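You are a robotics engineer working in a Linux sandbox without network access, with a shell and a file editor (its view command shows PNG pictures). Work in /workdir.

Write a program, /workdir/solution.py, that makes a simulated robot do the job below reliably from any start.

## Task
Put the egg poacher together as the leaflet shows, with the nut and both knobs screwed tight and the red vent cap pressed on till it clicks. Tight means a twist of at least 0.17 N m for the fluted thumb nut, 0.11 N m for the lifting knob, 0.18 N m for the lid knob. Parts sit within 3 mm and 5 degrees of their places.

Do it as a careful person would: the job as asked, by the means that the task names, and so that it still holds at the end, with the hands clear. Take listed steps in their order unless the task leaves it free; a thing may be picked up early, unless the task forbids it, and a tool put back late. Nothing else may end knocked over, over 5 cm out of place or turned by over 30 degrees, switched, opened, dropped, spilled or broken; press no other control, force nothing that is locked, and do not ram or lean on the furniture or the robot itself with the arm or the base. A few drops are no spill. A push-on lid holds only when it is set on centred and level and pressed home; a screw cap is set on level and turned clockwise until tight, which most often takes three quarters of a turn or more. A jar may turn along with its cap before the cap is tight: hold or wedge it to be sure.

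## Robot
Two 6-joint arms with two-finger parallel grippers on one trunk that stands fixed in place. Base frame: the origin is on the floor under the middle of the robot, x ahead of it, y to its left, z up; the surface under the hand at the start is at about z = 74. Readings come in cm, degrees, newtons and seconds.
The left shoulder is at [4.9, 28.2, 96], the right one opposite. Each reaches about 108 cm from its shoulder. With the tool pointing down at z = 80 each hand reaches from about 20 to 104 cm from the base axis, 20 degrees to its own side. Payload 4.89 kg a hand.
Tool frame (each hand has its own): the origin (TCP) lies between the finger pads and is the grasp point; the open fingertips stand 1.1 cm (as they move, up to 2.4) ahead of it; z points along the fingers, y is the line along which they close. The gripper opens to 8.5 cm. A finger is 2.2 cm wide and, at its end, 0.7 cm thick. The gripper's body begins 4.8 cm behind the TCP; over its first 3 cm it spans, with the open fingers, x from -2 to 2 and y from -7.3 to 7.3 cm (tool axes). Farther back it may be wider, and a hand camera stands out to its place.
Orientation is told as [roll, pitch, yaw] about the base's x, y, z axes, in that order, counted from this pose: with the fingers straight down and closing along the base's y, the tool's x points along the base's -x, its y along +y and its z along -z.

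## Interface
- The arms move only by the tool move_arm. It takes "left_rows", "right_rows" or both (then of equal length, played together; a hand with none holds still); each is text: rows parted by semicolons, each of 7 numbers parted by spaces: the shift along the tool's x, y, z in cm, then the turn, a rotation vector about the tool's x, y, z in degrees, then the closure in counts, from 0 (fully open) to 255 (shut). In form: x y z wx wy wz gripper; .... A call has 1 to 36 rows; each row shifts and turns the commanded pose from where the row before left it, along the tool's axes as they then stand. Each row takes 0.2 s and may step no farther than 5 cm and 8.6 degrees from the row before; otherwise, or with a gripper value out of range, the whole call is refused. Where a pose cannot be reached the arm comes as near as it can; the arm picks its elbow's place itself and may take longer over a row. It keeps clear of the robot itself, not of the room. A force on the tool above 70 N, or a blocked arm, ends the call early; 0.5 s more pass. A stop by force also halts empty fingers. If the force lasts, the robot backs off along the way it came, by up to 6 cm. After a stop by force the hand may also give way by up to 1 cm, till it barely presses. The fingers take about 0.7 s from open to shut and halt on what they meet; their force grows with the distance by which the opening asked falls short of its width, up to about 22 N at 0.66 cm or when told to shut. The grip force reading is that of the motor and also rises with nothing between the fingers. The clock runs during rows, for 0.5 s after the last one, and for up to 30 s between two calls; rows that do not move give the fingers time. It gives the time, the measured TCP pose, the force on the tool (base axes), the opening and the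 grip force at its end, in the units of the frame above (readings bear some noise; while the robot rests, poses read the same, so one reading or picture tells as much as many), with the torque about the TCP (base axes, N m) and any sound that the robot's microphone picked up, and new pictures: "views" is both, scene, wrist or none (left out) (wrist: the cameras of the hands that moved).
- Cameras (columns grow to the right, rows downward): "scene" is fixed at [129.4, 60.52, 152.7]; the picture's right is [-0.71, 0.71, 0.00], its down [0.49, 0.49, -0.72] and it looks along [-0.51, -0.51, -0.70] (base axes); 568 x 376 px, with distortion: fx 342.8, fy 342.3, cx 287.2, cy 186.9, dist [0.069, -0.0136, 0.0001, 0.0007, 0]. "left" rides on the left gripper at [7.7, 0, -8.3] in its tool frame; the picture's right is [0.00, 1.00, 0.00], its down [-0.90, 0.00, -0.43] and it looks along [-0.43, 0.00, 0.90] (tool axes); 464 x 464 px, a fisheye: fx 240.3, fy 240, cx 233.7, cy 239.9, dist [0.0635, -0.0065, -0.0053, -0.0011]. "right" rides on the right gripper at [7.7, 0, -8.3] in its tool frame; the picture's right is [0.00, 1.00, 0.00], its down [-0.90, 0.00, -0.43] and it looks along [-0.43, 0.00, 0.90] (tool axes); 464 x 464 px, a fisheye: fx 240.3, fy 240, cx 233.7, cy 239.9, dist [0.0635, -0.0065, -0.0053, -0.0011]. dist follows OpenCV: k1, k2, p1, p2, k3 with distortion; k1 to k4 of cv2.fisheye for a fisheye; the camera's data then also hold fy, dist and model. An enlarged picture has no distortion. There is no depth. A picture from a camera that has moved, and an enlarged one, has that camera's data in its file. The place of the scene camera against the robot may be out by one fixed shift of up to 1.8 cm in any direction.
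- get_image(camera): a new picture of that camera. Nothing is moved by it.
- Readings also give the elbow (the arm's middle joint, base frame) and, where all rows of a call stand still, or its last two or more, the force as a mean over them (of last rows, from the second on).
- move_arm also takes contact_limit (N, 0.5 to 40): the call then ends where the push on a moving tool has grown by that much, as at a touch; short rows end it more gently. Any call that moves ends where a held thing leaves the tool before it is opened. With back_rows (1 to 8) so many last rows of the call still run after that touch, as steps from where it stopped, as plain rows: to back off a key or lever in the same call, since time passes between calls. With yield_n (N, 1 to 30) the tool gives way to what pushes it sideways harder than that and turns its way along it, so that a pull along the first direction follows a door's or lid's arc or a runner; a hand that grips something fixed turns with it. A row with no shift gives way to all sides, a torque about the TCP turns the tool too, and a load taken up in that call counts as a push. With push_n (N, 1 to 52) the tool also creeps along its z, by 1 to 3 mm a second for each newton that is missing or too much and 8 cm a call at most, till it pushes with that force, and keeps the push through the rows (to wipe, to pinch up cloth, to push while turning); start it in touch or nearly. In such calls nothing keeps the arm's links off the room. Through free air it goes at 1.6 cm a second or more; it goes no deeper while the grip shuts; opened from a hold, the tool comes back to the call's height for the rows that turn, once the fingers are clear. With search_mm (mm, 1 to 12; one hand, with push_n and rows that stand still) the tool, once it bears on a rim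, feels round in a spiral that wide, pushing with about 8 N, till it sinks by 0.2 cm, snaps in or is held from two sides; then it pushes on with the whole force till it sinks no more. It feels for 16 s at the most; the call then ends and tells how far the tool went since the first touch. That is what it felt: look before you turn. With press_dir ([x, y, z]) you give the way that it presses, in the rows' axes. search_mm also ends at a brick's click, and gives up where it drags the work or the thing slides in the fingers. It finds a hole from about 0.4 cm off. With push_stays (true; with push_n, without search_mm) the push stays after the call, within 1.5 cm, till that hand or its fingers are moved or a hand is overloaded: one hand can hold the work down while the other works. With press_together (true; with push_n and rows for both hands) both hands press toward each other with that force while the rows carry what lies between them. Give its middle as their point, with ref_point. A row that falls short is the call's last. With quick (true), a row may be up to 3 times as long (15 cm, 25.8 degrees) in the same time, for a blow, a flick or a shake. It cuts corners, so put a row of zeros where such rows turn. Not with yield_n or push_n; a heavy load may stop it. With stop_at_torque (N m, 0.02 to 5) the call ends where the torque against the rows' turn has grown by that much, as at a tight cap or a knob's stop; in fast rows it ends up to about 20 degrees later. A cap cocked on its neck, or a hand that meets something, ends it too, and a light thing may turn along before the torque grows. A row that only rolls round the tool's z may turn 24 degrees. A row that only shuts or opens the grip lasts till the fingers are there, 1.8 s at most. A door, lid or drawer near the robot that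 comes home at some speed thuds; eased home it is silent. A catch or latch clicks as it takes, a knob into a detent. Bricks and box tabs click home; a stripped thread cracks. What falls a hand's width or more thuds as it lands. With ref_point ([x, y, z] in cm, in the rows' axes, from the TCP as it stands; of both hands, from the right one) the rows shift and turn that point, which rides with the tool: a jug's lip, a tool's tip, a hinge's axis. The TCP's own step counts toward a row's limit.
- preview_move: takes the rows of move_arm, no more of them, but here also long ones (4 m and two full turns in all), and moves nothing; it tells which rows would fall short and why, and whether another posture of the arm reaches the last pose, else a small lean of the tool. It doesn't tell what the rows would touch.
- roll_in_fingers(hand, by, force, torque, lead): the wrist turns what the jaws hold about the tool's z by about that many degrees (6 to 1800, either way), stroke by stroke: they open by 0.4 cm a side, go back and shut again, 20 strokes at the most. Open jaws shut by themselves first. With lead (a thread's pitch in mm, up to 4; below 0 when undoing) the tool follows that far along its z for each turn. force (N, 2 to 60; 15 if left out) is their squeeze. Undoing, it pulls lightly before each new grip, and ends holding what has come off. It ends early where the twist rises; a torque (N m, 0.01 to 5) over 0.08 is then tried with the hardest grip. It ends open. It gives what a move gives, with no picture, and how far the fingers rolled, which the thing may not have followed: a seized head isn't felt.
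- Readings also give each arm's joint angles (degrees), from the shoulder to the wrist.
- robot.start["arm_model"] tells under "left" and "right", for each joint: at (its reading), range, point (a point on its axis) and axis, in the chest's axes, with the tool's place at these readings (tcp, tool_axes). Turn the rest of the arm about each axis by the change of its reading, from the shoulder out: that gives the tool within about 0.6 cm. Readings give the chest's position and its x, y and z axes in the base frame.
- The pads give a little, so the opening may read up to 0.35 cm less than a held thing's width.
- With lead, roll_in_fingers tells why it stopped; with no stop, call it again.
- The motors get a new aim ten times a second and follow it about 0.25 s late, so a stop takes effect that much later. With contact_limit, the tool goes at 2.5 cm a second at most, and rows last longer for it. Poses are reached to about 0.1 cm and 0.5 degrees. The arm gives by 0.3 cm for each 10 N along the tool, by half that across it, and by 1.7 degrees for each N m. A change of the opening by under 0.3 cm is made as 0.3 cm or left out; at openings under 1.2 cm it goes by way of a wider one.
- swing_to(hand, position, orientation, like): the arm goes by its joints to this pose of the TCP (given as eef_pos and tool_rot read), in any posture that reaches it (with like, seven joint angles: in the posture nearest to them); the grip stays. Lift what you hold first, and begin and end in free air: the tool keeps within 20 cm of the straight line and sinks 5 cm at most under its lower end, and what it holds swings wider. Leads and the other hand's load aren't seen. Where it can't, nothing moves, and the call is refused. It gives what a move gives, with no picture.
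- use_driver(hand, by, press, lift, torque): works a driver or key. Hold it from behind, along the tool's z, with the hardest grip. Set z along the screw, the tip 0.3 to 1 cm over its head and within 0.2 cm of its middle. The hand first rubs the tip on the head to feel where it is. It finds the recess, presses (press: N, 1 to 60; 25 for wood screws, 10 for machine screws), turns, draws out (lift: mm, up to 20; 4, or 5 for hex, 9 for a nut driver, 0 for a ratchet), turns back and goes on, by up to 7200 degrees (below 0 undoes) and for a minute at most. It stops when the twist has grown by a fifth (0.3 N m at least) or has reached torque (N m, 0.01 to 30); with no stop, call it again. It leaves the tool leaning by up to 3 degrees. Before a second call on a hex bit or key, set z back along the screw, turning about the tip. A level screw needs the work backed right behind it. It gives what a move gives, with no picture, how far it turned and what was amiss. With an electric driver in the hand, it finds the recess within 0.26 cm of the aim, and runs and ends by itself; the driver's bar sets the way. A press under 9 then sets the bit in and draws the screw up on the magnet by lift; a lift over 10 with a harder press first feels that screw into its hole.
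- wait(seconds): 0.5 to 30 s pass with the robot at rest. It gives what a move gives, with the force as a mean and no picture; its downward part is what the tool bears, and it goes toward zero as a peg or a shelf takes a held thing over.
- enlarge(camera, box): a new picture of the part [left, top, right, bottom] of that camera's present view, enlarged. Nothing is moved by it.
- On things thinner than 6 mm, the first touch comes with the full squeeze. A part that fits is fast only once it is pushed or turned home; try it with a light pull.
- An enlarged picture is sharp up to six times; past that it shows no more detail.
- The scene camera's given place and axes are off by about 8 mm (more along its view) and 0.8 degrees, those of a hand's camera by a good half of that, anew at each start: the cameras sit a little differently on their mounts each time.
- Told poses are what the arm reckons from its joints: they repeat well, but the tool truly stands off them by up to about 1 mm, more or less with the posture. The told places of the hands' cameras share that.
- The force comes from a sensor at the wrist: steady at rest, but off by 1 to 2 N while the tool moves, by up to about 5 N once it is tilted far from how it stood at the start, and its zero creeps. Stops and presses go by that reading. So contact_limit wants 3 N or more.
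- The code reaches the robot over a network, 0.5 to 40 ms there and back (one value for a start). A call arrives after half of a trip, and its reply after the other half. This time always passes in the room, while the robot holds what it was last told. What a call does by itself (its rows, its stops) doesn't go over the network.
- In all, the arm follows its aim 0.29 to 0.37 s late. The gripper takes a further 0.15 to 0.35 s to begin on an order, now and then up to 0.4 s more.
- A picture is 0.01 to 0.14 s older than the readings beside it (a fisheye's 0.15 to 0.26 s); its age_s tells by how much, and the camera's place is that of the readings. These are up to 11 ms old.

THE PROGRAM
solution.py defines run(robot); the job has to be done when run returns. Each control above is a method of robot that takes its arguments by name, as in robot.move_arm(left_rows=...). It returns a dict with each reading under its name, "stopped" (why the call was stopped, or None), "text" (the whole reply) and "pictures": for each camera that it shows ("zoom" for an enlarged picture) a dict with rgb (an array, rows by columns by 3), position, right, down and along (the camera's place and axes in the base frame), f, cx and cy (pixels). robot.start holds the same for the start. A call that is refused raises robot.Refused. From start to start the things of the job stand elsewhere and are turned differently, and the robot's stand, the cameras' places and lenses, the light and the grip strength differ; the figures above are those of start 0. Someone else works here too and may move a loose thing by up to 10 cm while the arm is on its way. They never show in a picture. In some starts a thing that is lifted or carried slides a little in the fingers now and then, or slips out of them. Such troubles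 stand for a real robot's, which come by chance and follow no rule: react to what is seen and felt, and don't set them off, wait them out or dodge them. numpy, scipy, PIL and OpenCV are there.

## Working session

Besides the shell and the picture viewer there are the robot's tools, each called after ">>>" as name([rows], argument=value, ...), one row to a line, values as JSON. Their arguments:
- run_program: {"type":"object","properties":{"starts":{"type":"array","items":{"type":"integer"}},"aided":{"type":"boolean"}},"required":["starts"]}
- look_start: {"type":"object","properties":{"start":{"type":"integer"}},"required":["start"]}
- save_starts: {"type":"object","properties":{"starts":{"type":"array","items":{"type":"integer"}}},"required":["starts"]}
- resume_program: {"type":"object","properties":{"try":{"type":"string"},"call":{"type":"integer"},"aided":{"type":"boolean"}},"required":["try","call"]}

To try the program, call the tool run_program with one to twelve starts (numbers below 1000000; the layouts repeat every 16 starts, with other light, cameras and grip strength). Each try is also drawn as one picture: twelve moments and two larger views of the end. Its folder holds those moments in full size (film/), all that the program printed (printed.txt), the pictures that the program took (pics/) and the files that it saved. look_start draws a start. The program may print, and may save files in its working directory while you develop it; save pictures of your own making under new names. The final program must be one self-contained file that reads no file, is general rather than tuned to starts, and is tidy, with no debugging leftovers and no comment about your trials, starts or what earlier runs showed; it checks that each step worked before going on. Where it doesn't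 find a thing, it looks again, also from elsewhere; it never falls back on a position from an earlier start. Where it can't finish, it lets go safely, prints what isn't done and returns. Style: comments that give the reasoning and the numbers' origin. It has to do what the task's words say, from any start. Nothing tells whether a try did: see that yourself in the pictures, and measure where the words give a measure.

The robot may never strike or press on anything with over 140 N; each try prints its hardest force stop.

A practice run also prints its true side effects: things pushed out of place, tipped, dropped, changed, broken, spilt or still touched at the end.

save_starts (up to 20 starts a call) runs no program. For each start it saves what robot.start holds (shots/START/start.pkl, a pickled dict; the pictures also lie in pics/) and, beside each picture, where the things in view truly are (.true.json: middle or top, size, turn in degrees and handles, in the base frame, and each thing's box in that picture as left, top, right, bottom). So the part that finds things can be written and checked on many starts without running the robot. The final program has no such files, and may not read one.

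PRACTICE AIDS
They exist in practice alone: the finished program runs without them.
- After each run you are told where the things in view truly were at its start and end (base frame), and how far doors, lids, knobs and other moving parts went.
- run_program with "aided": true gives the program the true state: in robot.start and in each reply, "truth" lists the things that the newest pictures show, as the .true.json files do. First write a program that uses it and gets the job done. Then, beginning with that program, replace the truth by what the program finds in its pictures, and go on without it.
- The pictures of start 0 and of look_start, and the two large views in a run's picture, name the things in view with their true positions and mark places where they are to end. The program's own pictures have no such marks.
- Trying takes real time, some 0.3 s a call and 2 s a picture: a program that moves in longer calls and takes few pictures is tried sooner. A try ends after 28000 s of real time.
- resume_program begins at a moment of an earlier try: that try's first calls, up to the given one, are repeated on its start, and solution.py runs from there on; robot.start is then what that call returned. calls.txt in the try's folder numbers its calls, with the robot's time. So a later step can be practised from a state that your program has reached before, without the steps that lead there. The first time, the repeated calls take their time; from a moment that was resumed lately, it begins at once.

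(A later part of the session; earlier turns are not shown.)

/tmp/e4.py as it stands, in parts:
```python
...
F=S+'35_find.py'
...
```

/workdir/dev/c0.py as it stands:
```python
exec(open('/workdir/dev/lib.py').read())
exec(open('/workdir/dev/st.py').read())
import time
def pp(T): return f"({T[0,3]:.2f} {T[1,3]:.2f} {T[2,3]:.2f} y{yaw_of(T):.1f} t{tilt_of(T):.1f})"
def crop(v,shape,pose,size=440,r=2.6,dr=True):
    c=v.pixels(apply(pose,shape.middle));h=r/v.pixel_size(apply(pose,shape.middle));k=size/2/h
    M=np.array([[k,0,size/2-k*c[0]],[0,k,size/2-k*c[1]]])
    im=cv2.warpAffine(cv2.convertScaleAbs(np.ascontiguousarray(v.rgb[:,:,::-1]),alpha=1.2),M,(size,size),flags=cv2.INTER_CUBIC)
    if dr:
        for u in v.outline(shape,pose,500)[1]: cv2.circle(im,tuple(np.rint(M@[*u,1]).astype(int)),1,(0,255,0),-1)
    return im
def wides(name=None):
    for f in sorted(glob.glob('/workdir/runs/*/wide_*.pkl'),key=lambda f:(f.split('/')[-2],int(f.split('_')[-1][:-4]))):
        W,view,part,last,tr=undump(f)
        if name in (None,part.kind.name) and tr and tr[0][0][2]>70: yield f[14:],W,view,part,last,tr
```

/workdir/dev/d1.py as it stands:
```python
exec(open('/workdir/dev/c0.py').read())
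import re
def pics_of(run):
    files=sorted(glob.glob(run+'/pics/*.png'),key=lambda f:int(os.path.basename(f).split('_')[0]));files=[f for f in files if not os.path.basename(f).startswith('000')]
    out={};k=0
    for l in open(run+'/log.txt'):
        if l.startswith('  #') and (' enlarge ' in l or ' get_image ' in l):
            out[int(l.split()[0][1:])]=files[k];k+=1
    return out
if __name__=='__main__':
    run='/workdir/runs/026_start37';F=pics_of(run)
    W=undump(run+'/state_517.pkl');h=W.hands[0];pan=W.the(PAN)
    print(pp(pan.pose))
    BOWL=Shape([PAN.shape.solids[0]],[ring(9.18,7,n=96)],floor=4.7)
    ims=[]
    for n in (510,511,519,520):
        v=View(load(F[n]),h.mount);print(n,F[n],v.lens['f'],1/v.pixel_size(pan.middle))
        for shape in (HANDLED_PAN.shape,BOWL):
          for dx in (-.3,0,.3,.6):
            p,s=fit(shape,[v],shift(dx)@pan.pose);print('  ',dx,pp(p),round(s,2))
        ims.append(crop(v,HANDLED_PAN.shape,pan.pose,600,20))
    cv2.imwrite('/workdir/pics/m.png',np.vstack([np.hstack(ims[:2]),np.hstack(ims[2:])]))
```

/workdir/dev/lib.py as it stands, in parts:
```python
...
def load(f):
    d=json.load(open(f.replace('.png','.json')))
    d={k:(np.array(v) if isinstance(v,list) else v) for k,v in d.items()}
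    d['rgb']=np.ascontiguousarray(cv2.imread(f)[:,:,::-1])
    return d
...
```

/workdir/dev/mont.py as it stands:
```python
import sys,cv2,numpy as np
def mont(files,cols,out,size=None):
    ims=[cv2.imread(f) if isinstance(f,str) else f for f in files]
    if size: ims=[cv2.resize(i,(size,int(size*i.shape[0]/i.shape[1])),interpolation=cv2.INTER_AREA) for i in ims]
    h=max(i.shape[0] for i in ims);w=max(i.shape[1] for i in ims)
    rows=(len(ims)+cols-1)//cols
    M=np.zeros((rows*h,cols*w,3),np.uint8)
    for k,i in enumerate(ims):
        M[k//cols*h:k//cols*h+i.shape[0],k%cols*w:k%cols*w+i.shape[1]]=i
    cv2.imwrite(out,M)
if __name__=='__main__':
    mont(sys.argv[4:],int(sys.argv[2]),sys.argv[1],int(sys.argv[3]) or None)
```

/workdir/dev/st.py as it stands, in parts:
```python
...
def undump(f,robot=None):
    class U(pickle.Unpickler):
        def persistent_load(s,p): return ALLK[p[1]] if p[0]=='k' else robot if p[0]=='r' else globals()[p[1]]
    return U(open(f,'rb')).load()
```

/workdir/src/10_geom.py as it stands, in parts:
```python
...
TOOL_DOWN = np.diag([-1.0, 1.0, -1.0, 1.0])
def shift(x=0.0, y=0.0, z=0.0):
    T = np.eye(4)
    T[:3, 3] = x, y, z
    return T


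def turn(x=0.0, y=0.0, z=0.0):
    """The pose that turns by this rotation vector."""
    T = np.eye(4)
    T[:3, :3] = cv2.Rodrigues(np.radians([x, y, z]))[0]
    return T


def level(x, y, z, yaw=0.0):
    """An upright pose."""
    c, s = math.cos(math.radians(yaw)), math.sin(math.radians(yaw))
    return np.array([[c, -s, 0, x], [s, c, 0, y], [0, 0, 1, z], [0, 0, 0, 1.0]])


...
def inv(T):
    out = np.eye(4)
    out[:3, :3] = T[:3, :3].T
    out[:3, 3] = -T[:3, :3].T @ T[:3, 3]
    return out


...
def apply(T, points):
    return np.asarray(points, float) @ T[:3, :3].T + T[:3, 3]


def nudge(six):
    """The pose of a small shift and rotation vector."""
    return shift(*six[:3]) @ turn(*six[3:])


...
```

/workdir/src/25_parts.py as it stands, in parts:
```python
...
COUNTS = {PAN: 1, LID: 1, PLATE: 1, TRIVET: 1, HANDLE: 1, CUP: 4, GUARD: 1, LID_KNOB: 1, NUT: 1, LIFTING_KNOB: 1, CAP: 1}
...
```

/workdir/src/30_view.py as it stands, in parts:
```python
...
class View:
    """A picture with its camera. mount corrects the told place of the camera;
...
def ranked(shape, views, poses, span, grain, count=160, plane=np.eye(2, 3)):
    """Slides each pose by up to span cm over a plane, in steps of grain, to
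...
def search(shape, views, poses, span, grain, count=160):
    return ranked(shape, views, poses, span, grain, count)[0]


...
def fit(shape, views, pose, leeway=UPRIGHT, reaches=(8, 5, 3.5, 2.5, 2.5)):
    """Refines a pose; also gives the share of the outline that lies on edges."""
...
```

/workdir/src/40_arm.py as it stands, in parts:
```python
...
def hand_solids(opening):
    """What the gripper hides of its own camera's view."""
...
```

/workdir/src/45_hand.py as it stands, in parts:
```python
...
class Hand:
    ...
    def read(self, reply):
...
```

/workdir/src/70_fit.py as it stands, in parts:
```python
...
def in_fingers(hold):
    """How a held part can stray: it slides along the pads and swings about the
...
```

```bash
cd /workdir && for d in runs/027_start50 runs/027_start55 runs/027_start56; do grep -B9 "caught and swung" $d/log.txt | cut -c1-220 | sed "s|^|$(basename $d | cut -c5-) |"; done
```

```text
start50     ev (79.17 -13.54 73.93 y89.6 t0.0) 782 0.81
start50   #139 t252.4 move_arm7  l p[79.31 2.57 85.77] r[0.1 -0.4 89.9] F[-0.6 0.6 -0.4] T[-0.12 -0.07 0.01] op2.45 
start50   #140 t253.9 move_arm4 {'contact_limit': 6.0} l p[79.31 2.57 84.06] r[0.1 -0.3 89.9] F[-0.1 -0.2 0.3] T[0.0 0.0 0.02] op2.45 
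start50   #141 t255.0 move_arm2  l p[79.31 2.57 84.03] r[0.1 -0.3 89.9] F[0.3 -0.3 0.1] T[0.01 0.06 0.02] op2.45 
start50   #142 t262.1 move_arm31 {'contact_limit': 4.0} l p[79.34 2.56 81.23] r[0.1 -0.2 89.9] F[0.4 1.0 0.6] T[-0.22 0.06 0.02] op2.45 stopped in row 31 (left hand): the force on the tool changed by as much as was asked; the co
start50 LOWERED handle left 0.04 push 0.5 (13s)
start50   #143 t262.1 enlarge {'camera': 'left', 'box': [101, 168, 365, 432]}  
start50 slid 0.59 hold vs grip [-0.01 -0.04 0.27 0.00 1.55 -0.06] (2s)
start50   #144 t265.0 move_arm9  l p[79.32 2.53 85.73] r[0.1 -0.3 89.9] F[0.0 0.0 -0.5] T[-0.01 0.02 0.0] op2.45 
start50 TROUBLE in insert : the handle caught and swung in the fingers
start50 --
start50     ev (79.17 -13.53 73.93 y89.6 t0.0) 759 0.80
start50   #198 t370.1 move_arm7  l p[79.18 2.49 85.71] r[-0.7 0.0 89.1] F[0.5 0.4 -1.1] T[-0.09 0.08 0.01] op2.45 
start50   #199 t371.6 move_arm4 {'contact_limit': 6.0} l p[79.18 2.46 84.0] r[0.0 0.1 89.6] F[-0.4 0.3 -0.7] T[-0.06 -0.04 0.02] op2.45 
start50   #200 t372.7 move_arm2  l p[79.19 2.46 84.09] r[0.0 0.1 89.6] F[-0.2 0.3 -0.3] T[-0.06 -0.02 0.02] op2.45 
start50   #201 t379.5 move_arm31 {'contact_limit': 4.0} l p[79.22 2.42 81.28] r[0.0 0.1 89.7] F[0.4 1.0 1.0] T[-0.11 0.01 0.05] op2.45 stopped in row 31 (left hand): the force on the tool changed by as much as was asked; the com
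start50 LOWERED handle left -0.01 push 1.3 (11s)
start50   #202 t379.5 enlarge {'camera': 'left', 'box': [100, 170, 362, 432]}  
start50 slid 1.21 hold vs grip [0.07 -0.01 -0.06 0.21 -5.48 0.21] (1s)
start50   #203 t382.6 move_arm10  l p[79.17 2.45 85.78] r[0.0 0.1 89.6] F[0.7 0.2 -0.6] T[-0.05 0.13 0.01] op2.45 
start50 TROUBLE in insert : the handle caught and swung in the fingers
start50 --
start50 see insert plate (79.13 -13.36 77.58 y90.1 t0.0) moved [-0.14 0.04 0.00 0.00 0.00 -0.81] share 0.92
start50     ev (79.13 -13.36 77.58 y90.1 t0.0) 340 0.96
start50   #599 t1189.9 move_arm9 {'contact_limit': 6.0} r p[74.08 -18.49 84.43] r[0.1 9.5 45.9] F[-0.2 0.1 0.2] T[0.0 -0.01 0.0] op1.8 
start50   #600 t1191.0 move_arm2  r p[74.08 -18.49 84.42] r[0.1 9.5 45.9] F[-0.2 0.3 0.3] T[-0.04 -0.02 0.0] op1.8 
start50   #601 t1198.5 move_arm35 {'contact_limit': 4.0} r p[74.07 -18.46 81.0] r[0.0 9.5 45.9] F[-0.5 0.5 0.7] T[-0.11 -0.04 0.04] op1.8 stopped in row 35 (right hand): the force on the tool changed by as much as was asked; the
start50 LOWERED cup left 0.19 push 0.4 (12s)
start50   #602 t1198.5 enlarge {'camera': 'right', 'box': [157, 228, 310, 381]}  
start50 slid 1.42 hold vs grip [-0.11 -0.03 -0.96 0.32 12.69 1.21] (1s)
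start50   #603 t1202.6 move_arm16  r p[74.06 -18.45 88.73] r[0.1 9.5 45.9] F[-0.3 -0.1 -0.6] T[0.0 -0.03 -0.01] op1.8 
start50 TROUBLE in insert : the cup caught and swung in the fingers
start55     ev (84.10 10.01 73.94 y88.9 t0.0) 585 0.88
start55   #551 t1046.1 move_arm9  r p[83.66 10.13 90.49] r[-0.1 -17.1 -14.9] F[0.5 -0.2 -3.6] T[0.04 0.08 -0.01] op2.56 
start55   #552 t1047.9 move_arm6 {'contact_limit': 6.0} r p[83.63 10.16 87.83] r[-0.1 -17.1 -15.4] F[-0.3 -0.1 -3.6] T[0.04 -0.02 0.01] op2.56 
start55   #553 t1048.9 move_arm2  r p[83.7 10.1 87.69] r[-0.1 -17.1 -15.4] F[0.1 -0.1 -3.8] T[0.03 0.03 -0.01] op2.56 
start55   #554 t1053.0 move_arm16 {'contact_limit': 4.0} r p[83.6 10.11 86.38] r[0.0 -17.1 -15.4] F[0.3 -0.3 -2.4] T[0.11 0.07 -0.01] op2.56 stopped in row 16 (right hand): the force on the tool changed by as much as was asked; 
start55 LOWERED lid left -0.05 push 1.4 (9s)
start55   #555 t1053.0 enlarge {'camera': 'right', 'box': [56, 13, 411, 368]}  
start55 slid 0.70 hold vs grip [-0.07 -0.04 0.03 -0.12 1.26 2.56] (1s)
start55   #556 t1055.7 move_arm9  r p[83.62 10.1 90.43] r[-0.1 -17.1 -15.4] F[0.1 0.0 -3.7] T[0.02 0.03 -0.03] op2.56 
start55 TROUBLE in insert : the lid caught and swung in the fingers
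start56     ev (56.01 15.21 74.01 y86.4 t0.0) 732 0.78
start56   #85 t147.1 move_arm7  l p[57.05 31.17 85.78] r[-0.2 0.3 85.6] F[-1.1 0.2 -0.9] T[-0.07 -0.16 0.01] op2.45 
start56   #86 t148.6 move_arm4 {'contact_limit': 6.0} l p[57.02 31.2 84.09] r[-0.2 0.3 85.6] F[-0.1 -0.2 -0.9] T[-0.01 -0.01 0.01] op2.45 
start56   #87 t149.7 move_arm2  l p[57.02 31.21 84.11] r[-0.2 0.3 85.6] F[-0.2 -0.5 -1.2] T[0.02 -0.02 0.01] op2.45 
start56   #88 t156.7 move_arm31 {'contact_limit': 4.0} l p[57.07 31.21 81.19] r[-0.2 0.3 85.6] F[-1.1 -0.2 0.8] T[-0.02 -0.1 0.01] op2.45 stopped in row 31 (left hand): the force on the tool changed by as much as was asked; the 
start56 LOWERED handle left -0.07 push 2.0 (12s)
start56   #89 t156.7 enlarge {'camera': 'left', 'box': [92, 150, 360, 418]}  
start56 slid 1.76 hold vs grip [0.06 0.01 1.08 -0.02 3.68 -1.05] (1s)
start56   #90 t159.8 move_arm10  l p[56.98 31.27 85.81] r[-0.2 0.3 85.6] F[-0.1 -0.1 -1.5] T[-0.03 0.01 -0.01] op2.45 
start56 TROUBLE in insert : the handle caught and swung in the fingers
start56 --
start56 see insert pan (55.99 15.14 74.01 y85.6 t0.0) moved [-0.02 -0.01 0.00 0.00 0.00 0.06] share 0.72
start56     ev (55.99 15.14 74.01 y85.6 t0.0) 533 0.79
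start56   #461 t942.6 move_arm3 {'contact_limit': 6.0} l p[56.31 14.98 85.1] r[-0.2 -0.5 -49.1] F[-0.8 0.1 -2.0] T[-0.03 -0.11 -0.02] op1.77 
start56   #462 t943.7 move_arm2  l p[56.29 14.98 85.11] r[-0.2 -0.5 -49.1] F[-0.6 0.1 -1.7] T[-0.03 -0.08 -0.01] op1.77 
start56   #463 t948.8 move_arm36 {'contact_limit': 4.0} l p[56.3 14.89 81.09] r[-0.3 -0.5 -49.1] F[-0.8 0.2 -1.0] T[0.02 -0.1 -0.01] op1.77 stopped in row 22 (left hand): the force on the tool changed by as much as was asked; th
start56 LOWERED trivet left 3.07 push 0.7 (8s)
start56   #464 t948.8 enlarge {'camera': 'left', 'box': [85, 98, 394, 407]}  
start56 slid 2.88 hold vs grip [-0.29 0.01 -0.99 0.25 14.64 -0.36] (1s)
start56   #465 t952.1 move_arm11  l p[56.22 14.97 86.64] r[-0.2 -0.4 -49.1] F[-0.5 -0.6 -2.2] T[0.07 -0.09 -0.04] op1.77 
start56 TROUBLE in insert : the trivet caught and swung in the fingers
```

```bash
cd /workdir && cat > dev/e1.py <<'EOF'
src=open('/workdir/dev/d1.py').read().split("if __name__")[0];exec(src)
import subprocess
cases=[('027_start50',[143,202,602]),('027_start55',[555]),('027_start56',[89,464])]
files=[]
for r,ns in cases:
    run='/workdir/runs/'+r;F=pics_of(run)
    for n in ns: files.append(F[n])
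print(files)
subprocess.run(['python3','dev/mont.py','pics/m.png','3','460',*files])
EOF
python3 dev/e1.py
```

```text
['/workdir/runs/027_start50/pics/171_zoom.png', '/workdir/runs/027_start50/pics/235_zoom.png', '/workdir/runs/027_start50/pics/656_zoom.png', '/workdir/runs/027_start55/pics/607_zoom.png', '/workdir/runs/027_start56/pics/108_zoom.png', '/workdir/runs/027_start56/pics/514_zoom.png']
```

View /workdir/pics/m.png

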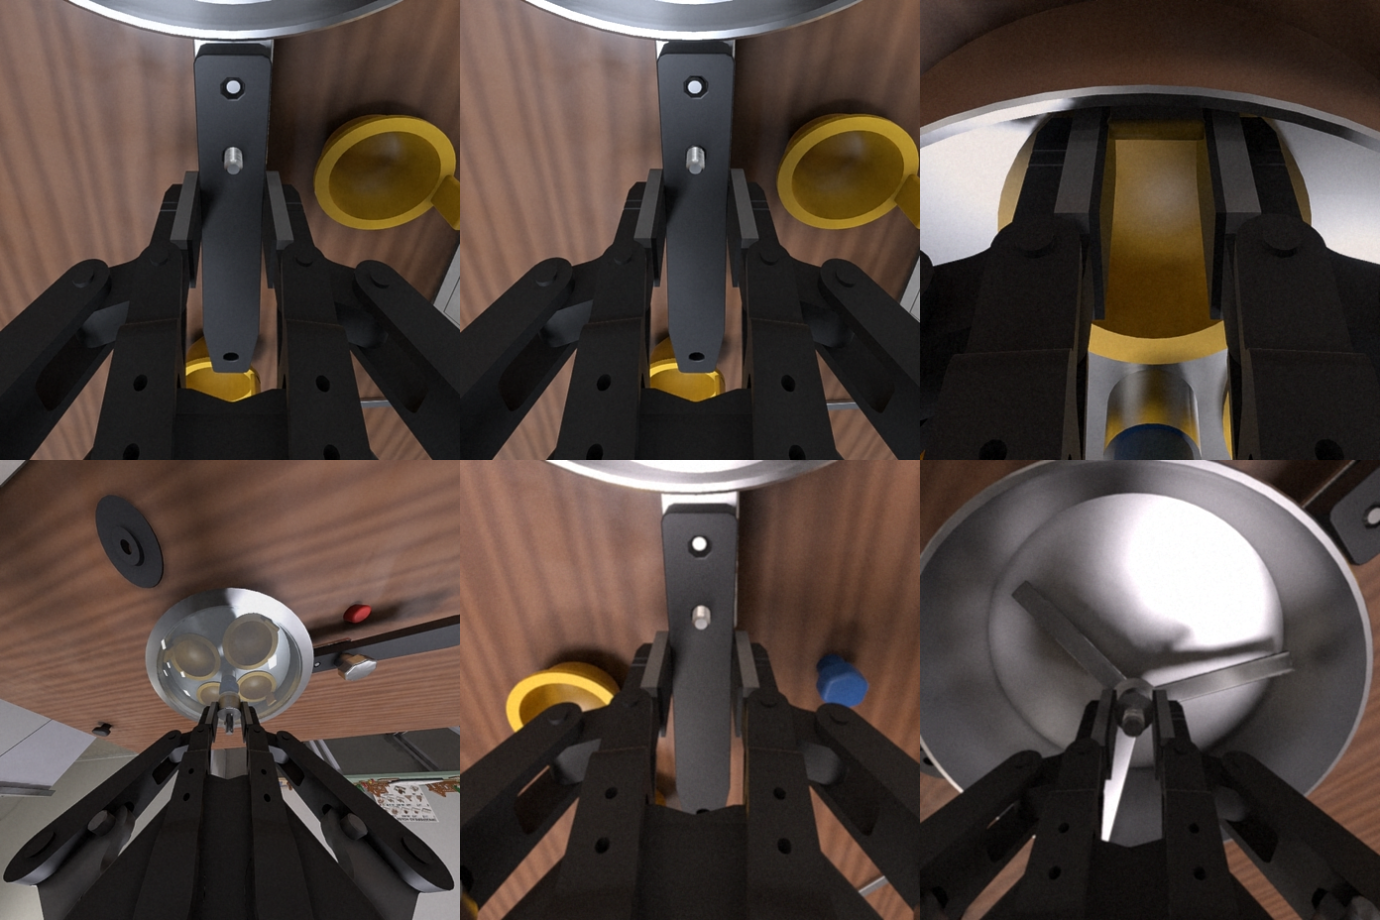

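```bash
cd /workdir && cat > dev/e2.py <<'EOF'
src=open('/workdir/dev/d1.py').read().split("if __name__")[0];exec(src)
import ast
KN={k.name:k for k in COUNTS}
def tool(l):
    m=re.search(r' ([lr]) p\[(.*?)\] r\[(.*?)\].* op(\S+)',l)
    T=shift(*map(float,m[2].split()));T[:3,:3]=Rotation.from_euler('xyz',list(map(float,m[3].split())),degrees=True).as_matrix()@TOOL_DOWN[:3,:3]
    return m[1],T,float(m[4])
def cases(run):
    F=pics_of(run);W=undump(sorted(glob.glob(run+'/state_*.pkl'))[0]);L=open(run+'/log.txt').read().split('\n')
    out=[];low=None
    for i,l in enumerate(L):
        if l.startswith('  #') and ' move_arm' in l: h,T,op=tool(l)
        if l.startswith('  #') and ' enlarge' in l: n=int(l.split()[0][1:])
        if l.startswith('see seize'):
            m=re.match(r'see seize (.*?) \((\S+) (\S+) (\S+) y(\S+) t(\S+)\)',l);kind=KN[m[1]];P=level(*map(float,m.group(2,3,4,5)));hold=inv(P)@T;tilted=float(m[6])>1;last=None
        if l.startswith('hold vs grip'):
            s0=float(re.search(r'share (\S+)',l)[1]);hv0=nudge(np.array(re.search(r'grip \[(.*?)\]',l)[1].split(),float));bias=nudge(np.array(re.search(r'bias \[(.*?)\]',l)[1].split(),float));last=hold
        if l.startswith('LOWERED'): low=float(re.search(r'left (\S+)',l)[1])
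        if l.startswith('slid'):
            now=hold@inv(hv0)@nudge(np.array(re.search(r'grip \[(.*?)\]',l)[1].split(),float))
            hand=W.hands[h=='r']
            if not tilted: out.append(dict(run=run[-11:],n=n,kind=kind,file=F[n],mount=hand.mount,T=T,op=op,hold=hold,last=last,bias=bias,s0=s0,slid=float(l.split()[1]),left=low if L[i-2].startswith('LOWERED') else None))
            last=now
    return out
def view_of(c): return View(load(c['file']),c['mount'],[(s,c['T']) for s in hand_solids(round(c['op'],1))])
if __name__=='__main__':
  for run in sorted(glob.glob('/workdir/runs/027_*')):
    for c in cases(run):
        if c['left'] is None and c['slid']<0.3: continue
        shape=c['kind'].shape;views=[view_of(c)];T=c['T'];hold=c['hold']
        expected=T@inv(hold)
        p0,s=fit(shape,views,expected,in_fingers(hold))
        d=lambda p:np.linalg.norm(apply(p@inv(c['bias']),shape.corners)-apply(expected,shape.corners),axis=1).max()
        grain=max(0.1,shape.radius/45);steps=math.degrees(1.3*grain/shape.radius)*np.arange(-9,10)
        turned=[T@turn(y=a,z=b)@inv(hold) for a in steps[abs(steps)<15] for b in steps[abs(steps)<5]]
        if s<0.85*c['s0'] or c['slid']>0.3:
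            p1,s1=fit(shape,views,ranked(shape,views,turned,1.0,grain,80,T[:3,[0,2]].T)[0],in_fingers(hold))
            print(c['run'],c['n'],c['kind'].name,'left',c['left'],'slid',c['slid'],f"s0 {c['s0']} kept {s:.2f} d{d(p0):.2f} searched {s1:.2f} d{d(p1):.2f}")
EOF
time python3 dev/e2.py
```

```text
027_start37 218 trivet left 0.14 slid 0.08 s0 0.95 kept 0.67 d0.08 searched 0.45 d0.33
027_start37 274 plate left 0.11 slid 0.1 s0 0.98 kept 0.79 d0.09 searched 0.79 d0.09
027_start37 403 cup left 0.07 slid 0.1 s0 0.95 kept 0.68 d0.13 searched 0.89 d0.21
027_start37 445 cup left 0.03 slid 0.05 s0 0.84 kept 0.45 d0.04 searched 0.33 d0.95
027_start37 461 cup left None slid 0.35 s0 0.49 kept 0.39 d0.13 searched 0.47 d0.35
027_start37 540 lid left None slid 1.07 s0 0.83 kept 0.38 d0.34 searched 0.58 d1.05
027_start37 542 lid left None slid 1.16 s0 0.83 kept 0.24 d0.34 searched 0.75 d1.00
027_start37 577 lid left 0.44 slid 0.22 s0 0.63 kept 0.49 d0.23 searched 0.40 d1.24
027_start37 587 lid left 0.21 slid 0.17 s0 0.63 kept 0.46 d0.17 searched 0.47 d0.90
027_start50 143 handle left 0.04 slid 0.59 s0 0.83 kept 0.68 d0.06 searched 0.74 d1.49
027_start50 182 handle left 2.43 slid 0.05 s0 0.91 kept 0.75 d0.04 searched 0.66 d1.47
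027_start50 192 handle left 2.34 slid 0.07 s0 0.91 kept 0.71 d0.06 searched 0.67 d1.46
027_start50 202 handle left -0.01 slid 1.21 s0 0.91 kept 0.73 d0.06 searched 0.71 d0.34
027_start50 524 cup left 0.04 slid 0.08 s0 0.89 kept 0.39 d0.07 searched 0.49 d2.28
027_start50 562 cup left 0.04 slid 0.09 s0 0.98 kept 0.68 d0.09 searched 0.64 d0.23
027_start50 602 cup left 0.19 slid 1.42 s0 1.0 kept 0.53 d0.08 searched 0.46 d0.94
027_start50 634 cup left 0.23 slid inf s0 1.0 kept 0.53 d0.10 searched 0.39 d1.08
027_start51 203 trivet left 0.08 slid 0.06 s0 0.92 kept 0.74 d0.06 searched 0.57 d0.78
027_start51 326 cup left None slid 0.31 s0 0.98 kept 0.33 d0.19 searched 0.89 d0.31
027_start51 332 cup left 0.03 slid 0.26 s0 0.98 kept 0.28 d0.07 searched 0.90 d0.31
027_start51 355 cup left 0.02 slid 0.05 s0 0.98 kept 0.43 d0.04 searched 0.37 d1.91
027_start51 378 cup left 0.03 slid inf s0 0.9 kept 0.22 d0.04 searched 0.42 d1.02
027_start52 97 handle left 2.25 slid 0.79 s0 0.82 kept 0.64 d0.03 searched 0.71 d0.79
027_start52 101 handle left None slid 0.68 s0 0.82 kept 0.54 d0.06 searched 0.74 d0.68
027_start53 244 trivet left None slid 0.35 s0 0.96 kept 0.71 d0.32 searched 0.80 d0.79
027_start53 250 trivet left 5.99 slid 1.32 s0 0.96 kept 0.62 d0.32 searched 0.79 d1.11
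027_start53 253 trivet left None slid 1.28 s0 0.96 kept 0.61 d0.24 searched 0.88 d1.16
027_start53 317 plate left None slid 0.34 s0 0.99 kept 0.82 d0.30 searched 0.91 d0.34
027_start53 323 plate left 0.08 slid 0.37 s0 0.99 kept 0.90 d0.37 searched 0.95 d0.35
027_start53 489 cup left 0.08 slid inf s0 0.97 kept 0.18 d0.06 searched 0.55 d1.00
027_start55 454 cup left 0.06 slid inf s0 0.95 kept 0.22 d0.03 searched 0.49 d1.07
027_start55 491 cup left 0.05 slid inf s0 0.98 kept 0.20 d0.07 searched 0.27 d0.87
027_start55 530 cup left 0.07 slid 0.06 s0 0.96 kept 0.72 d0.06 searched 0.73 d0.07
027_start55 555 lid left -0.05 slid 0.7 s0 0.86 kept 0.70 d0.13 searched 0.83 d0.44
027_start56 79 handle left 2.2 slid 0.14 s0 0.8 kept 0.64 d0.13 searched 0.59 d0.49
027_start56 89 handle left -0.07 slid 1.76 s0 0.8 kept 0.61 d0.14 searched 0.72 d0.76
027_start56 131 handle left 0.02 slid 0.16 s0 0.86 kept 0.69 d0.16 searched 0.62 d2.76
027_start56 464 trivet left 3.07 slid 2.88 s0 0.76 kept 0.34 d0.05 searched 0.50 d1.93
027_start56 467 trivet left None slid 2.74 s0 0.76 kept 0.25 d0.06 searched 0.63 d2.37
027_start56 696 cup left 0.08 slid inf s0 0.79 kept 0.21 d0.04 searched 0.46 d1.03
027_start56 722 lid left None slid 0.32 s0 0.84 kept 0.84 d0.31 searched 0.76 d0.83
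027_start56 729 lid left 0.03 slid 0.2 s0 0.84 kept 0.52 d0.20 searched 0.46 d1.09
027_start57 143 cup left None slid 0.81 s0 0.6 kept 0.40 d0.01 searched 0.70 d0.71
027_start57 167 handle left None slid 1.08 s0 0.82 kept 0.58 d0.16 searched 0.71 d1.08
027_start57 505 cup left 0.04 slid inf s0 0.99 kept 0.21 d0.06 searched 0.46 d1.02
027_start57 528 cup left 0.08 slid 0.06 s0 0.98 kept 0.62 d0.07 searched 0.63 d0.07
real	0m19.902s
user	0m17.061s
sys	0m0.444s
```

```bash
cd /workdir && cat > dev/e3.py <<'EOF'
src=open('/workdir/dev/e2.py').read().split("\nif __name__")[0];exec(src)
want={('027_start55',454),('027_start51',378),('027_start53',489),('027_start57',505),('027_start50',602),('027_start55',491)}
ims=[]
for r in sorted({w[0] for w in want}):
    for c in cases('/workdir/runs/'+r):
        if (r,c['n']) in want:
            ims.append(crop(view_of(c),c['kind'].shape,c['T']@inv(c['last']),460,4.5))
cv2.imwrite('/workdir/pics/m.png',np.vstack([np.hstack(ims[:3]),np.hstack(ims[3:6])]))
EOF
python3 dev/e3.py
```

```text
(no output)
```

View /workdir/pics/m.png

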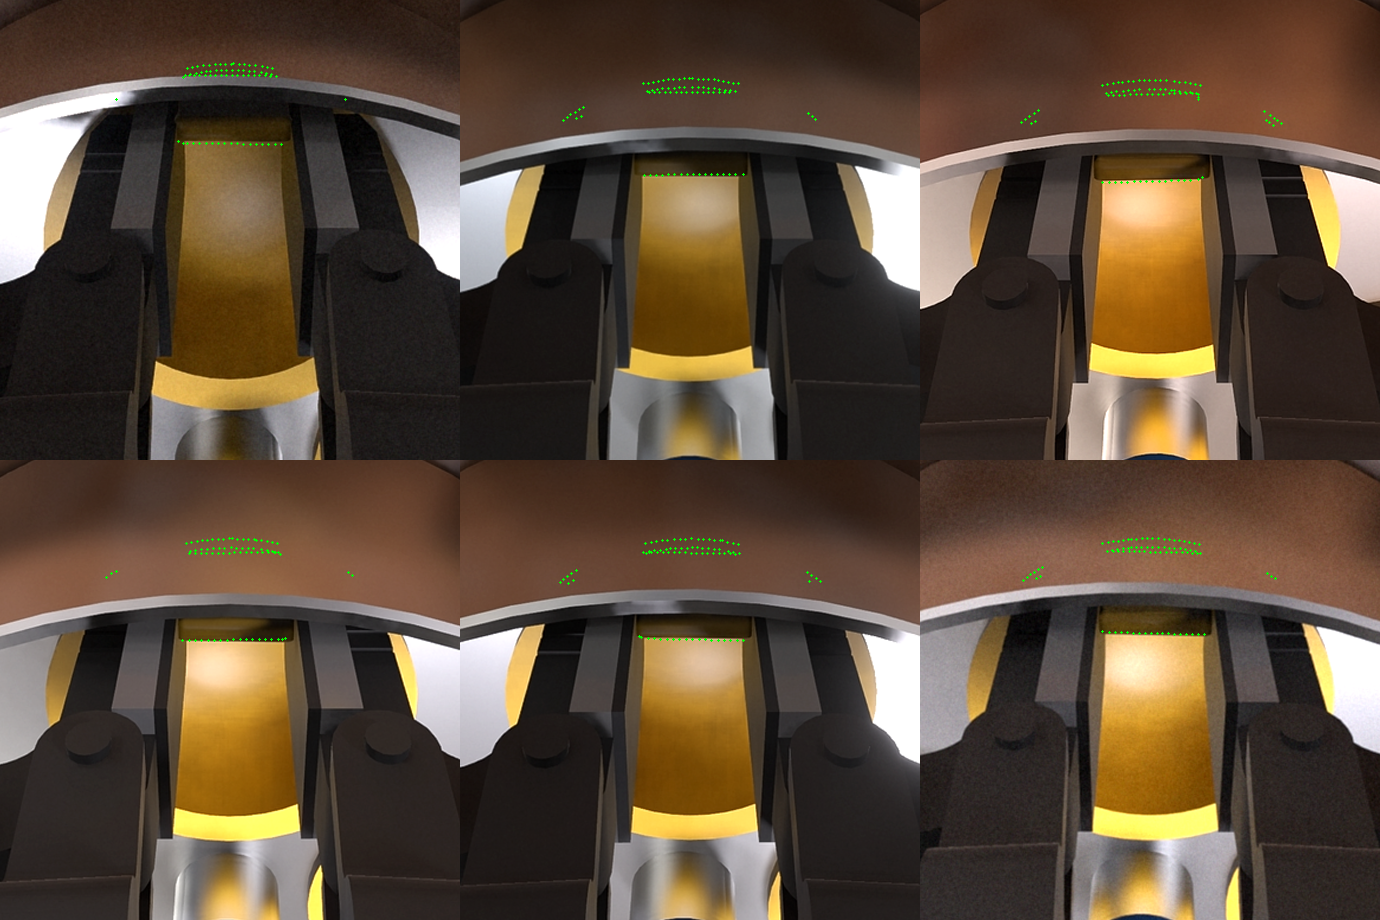

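```bash
cd /workdir && for d in runs/0[0-2]*; do [ -f $d/log.txt ] && grep -v "^  #\|^    ev\|^see" $d/log.txt | grep -B2 "swung" | cut -c1-120 | sed "s|^|$(basename $d) |"; done | grep -v " --$" | grep -v 027_
```

```text
(no output)
```

```bash
cd /workdir && for d in runs/0[0-2]*; do [ -f $d/log.txt ] && grep -v "^  #\|^    ev\|^see" $d/log.txt | grep -B4 "is not in its place" | cut -c1-120 | sed "s|^|$(basename $d) |"; done | grep -v " --$" | grep "LOWERED\|TROUBLE"
```

```text
019_start45 LOWERED vent cap left 0.78 push 0.5 (8s)
019_start45 TROUBLE in inspect : the vent cap is not in its place
026_start37 LOWERED trivet left 0.01 push 2.7 (11s)
026_start37 TROUBLE in inspect : the trivet is not in its place
```

```bash
cd /workdir && python3 - <<'EOF'
import glob,re
for f in sorted(glob.glob('runs/0*/log.txt')):
    L=[l for l in open(f) if not l.startswith(('  #','    ev','see'))]
    for a,b,c in zip(L,L[1:],L[2:]):
        if a.startswith('LOWERED') and b.startswith('slid') and float(b.split()[1])>0.4 and 'inf' not in b: print(f[5:-8],a.strip(),'|',b.strip()[:70],'|',c.strip()[:70])
EOF
grep -n "LOWERED trivet\|LOWERED plate\|LOWERED handle\|LOWERED lid left" runs/0*/log.txt | awk '{for(i=1;i<=NF;i++) if($i=="left") v=$(i+1); if (v<-0.15) print}' | cut -c1-120 | head -40
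```

```text
027_start50 LOWERED handle left 0.04 push 0.5 (13s) | slid 0.59 hold vs grip [-0.01 -0.04 0.27 0.00 1.55 -0.06] (2s) | TROUBLE in insert : the handle caught and swung in the fingers
027_start50 LOWERED handle left -0.01 push 1.3 (11s) | slid 1.21 hold vs grip [0.07 -0.01 -0.06 0.21 -5.48 0.21] (1s) | TROUBLE in insert : the handle caught and swung in the fingers
027_start50 LOWERED cup left 0.19 push 0.4 (12s) | slid 1.42 hold vs grip [-0.11 -0.03 -0.96 0.32 12.69 1.21] (1s) | TROUBLE in insert : the cup caught and swung in the fingers
027_start52 LOWERED handle left 2.25 push -0.5 (6s) | slid 0.79 hold vs grip [0.02 -0.05 0.10 0.03 3.28 0.72] (1s) | TROUBLE in insert : the handle caught and swung in the fingers
027_start53 LOWERED trivet left 5.99 push 0.5 (5s) | slid 1.32 hold vs grip [-0.29 0.06 -0.63 -0.08 5.61 -0.41] (1s) | TROUBLE in insert : the trivet caught and swung in the fingers
027_start55 LOWERED lid left -0.05 push 1.4 (9s) | slid 0.70 hold vs grip [-0.07 -0.04 0.03 -0.12 1.26 2.56] (1s) | TROUBLE in insert : the lid caught and swung in the fingers
027_start56 LOWERED handle left -0.07 push 2.0 (12s) | slid 1.76 hold vs grip [0.06 0.01 1.08 -0.02 3.68 -1.05] (1s) | TROUBLE in insert : the handle caught and swung in the fingers
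027_start56 LOWERED trivet left 3.07 push 0.7 (8s) | slid 2.88 hold vs grip [-0.29 0.01 -0.99 0.25 14.64 -0.36] (1s) | TROUBLE in insert : the trivet caught and swung in the fingers
runs/017_start28/log.txt:148:LOWERED handle left -0.17 push 1.6 (7s)
runs/017_start28/log.txt:268:LOWERED handle left -0.19 push 1.1 (7s)
runs/024_start24/log.txt:1217:LOWERED lid left -0.21 push 2.6 (8s)
runs/026_start41/log.txt:145:LOWERED handle left -0.27 push 1.4 (9s)
runs/026_start44/log.txt:208:LOWERED handle left -0.58 push 2.4 (10s)
runs/027_start53/log.txt:360:LOWERED trivet left -0.30 push 0.4 (8s)
runs/027_start56/log.txt:125:LOWERED handle left -0.61 push 2.3 (10s)
runs/027_start56/log.txt:691:LOWERED trivet left -0.55 push 2.4 (7s)
```

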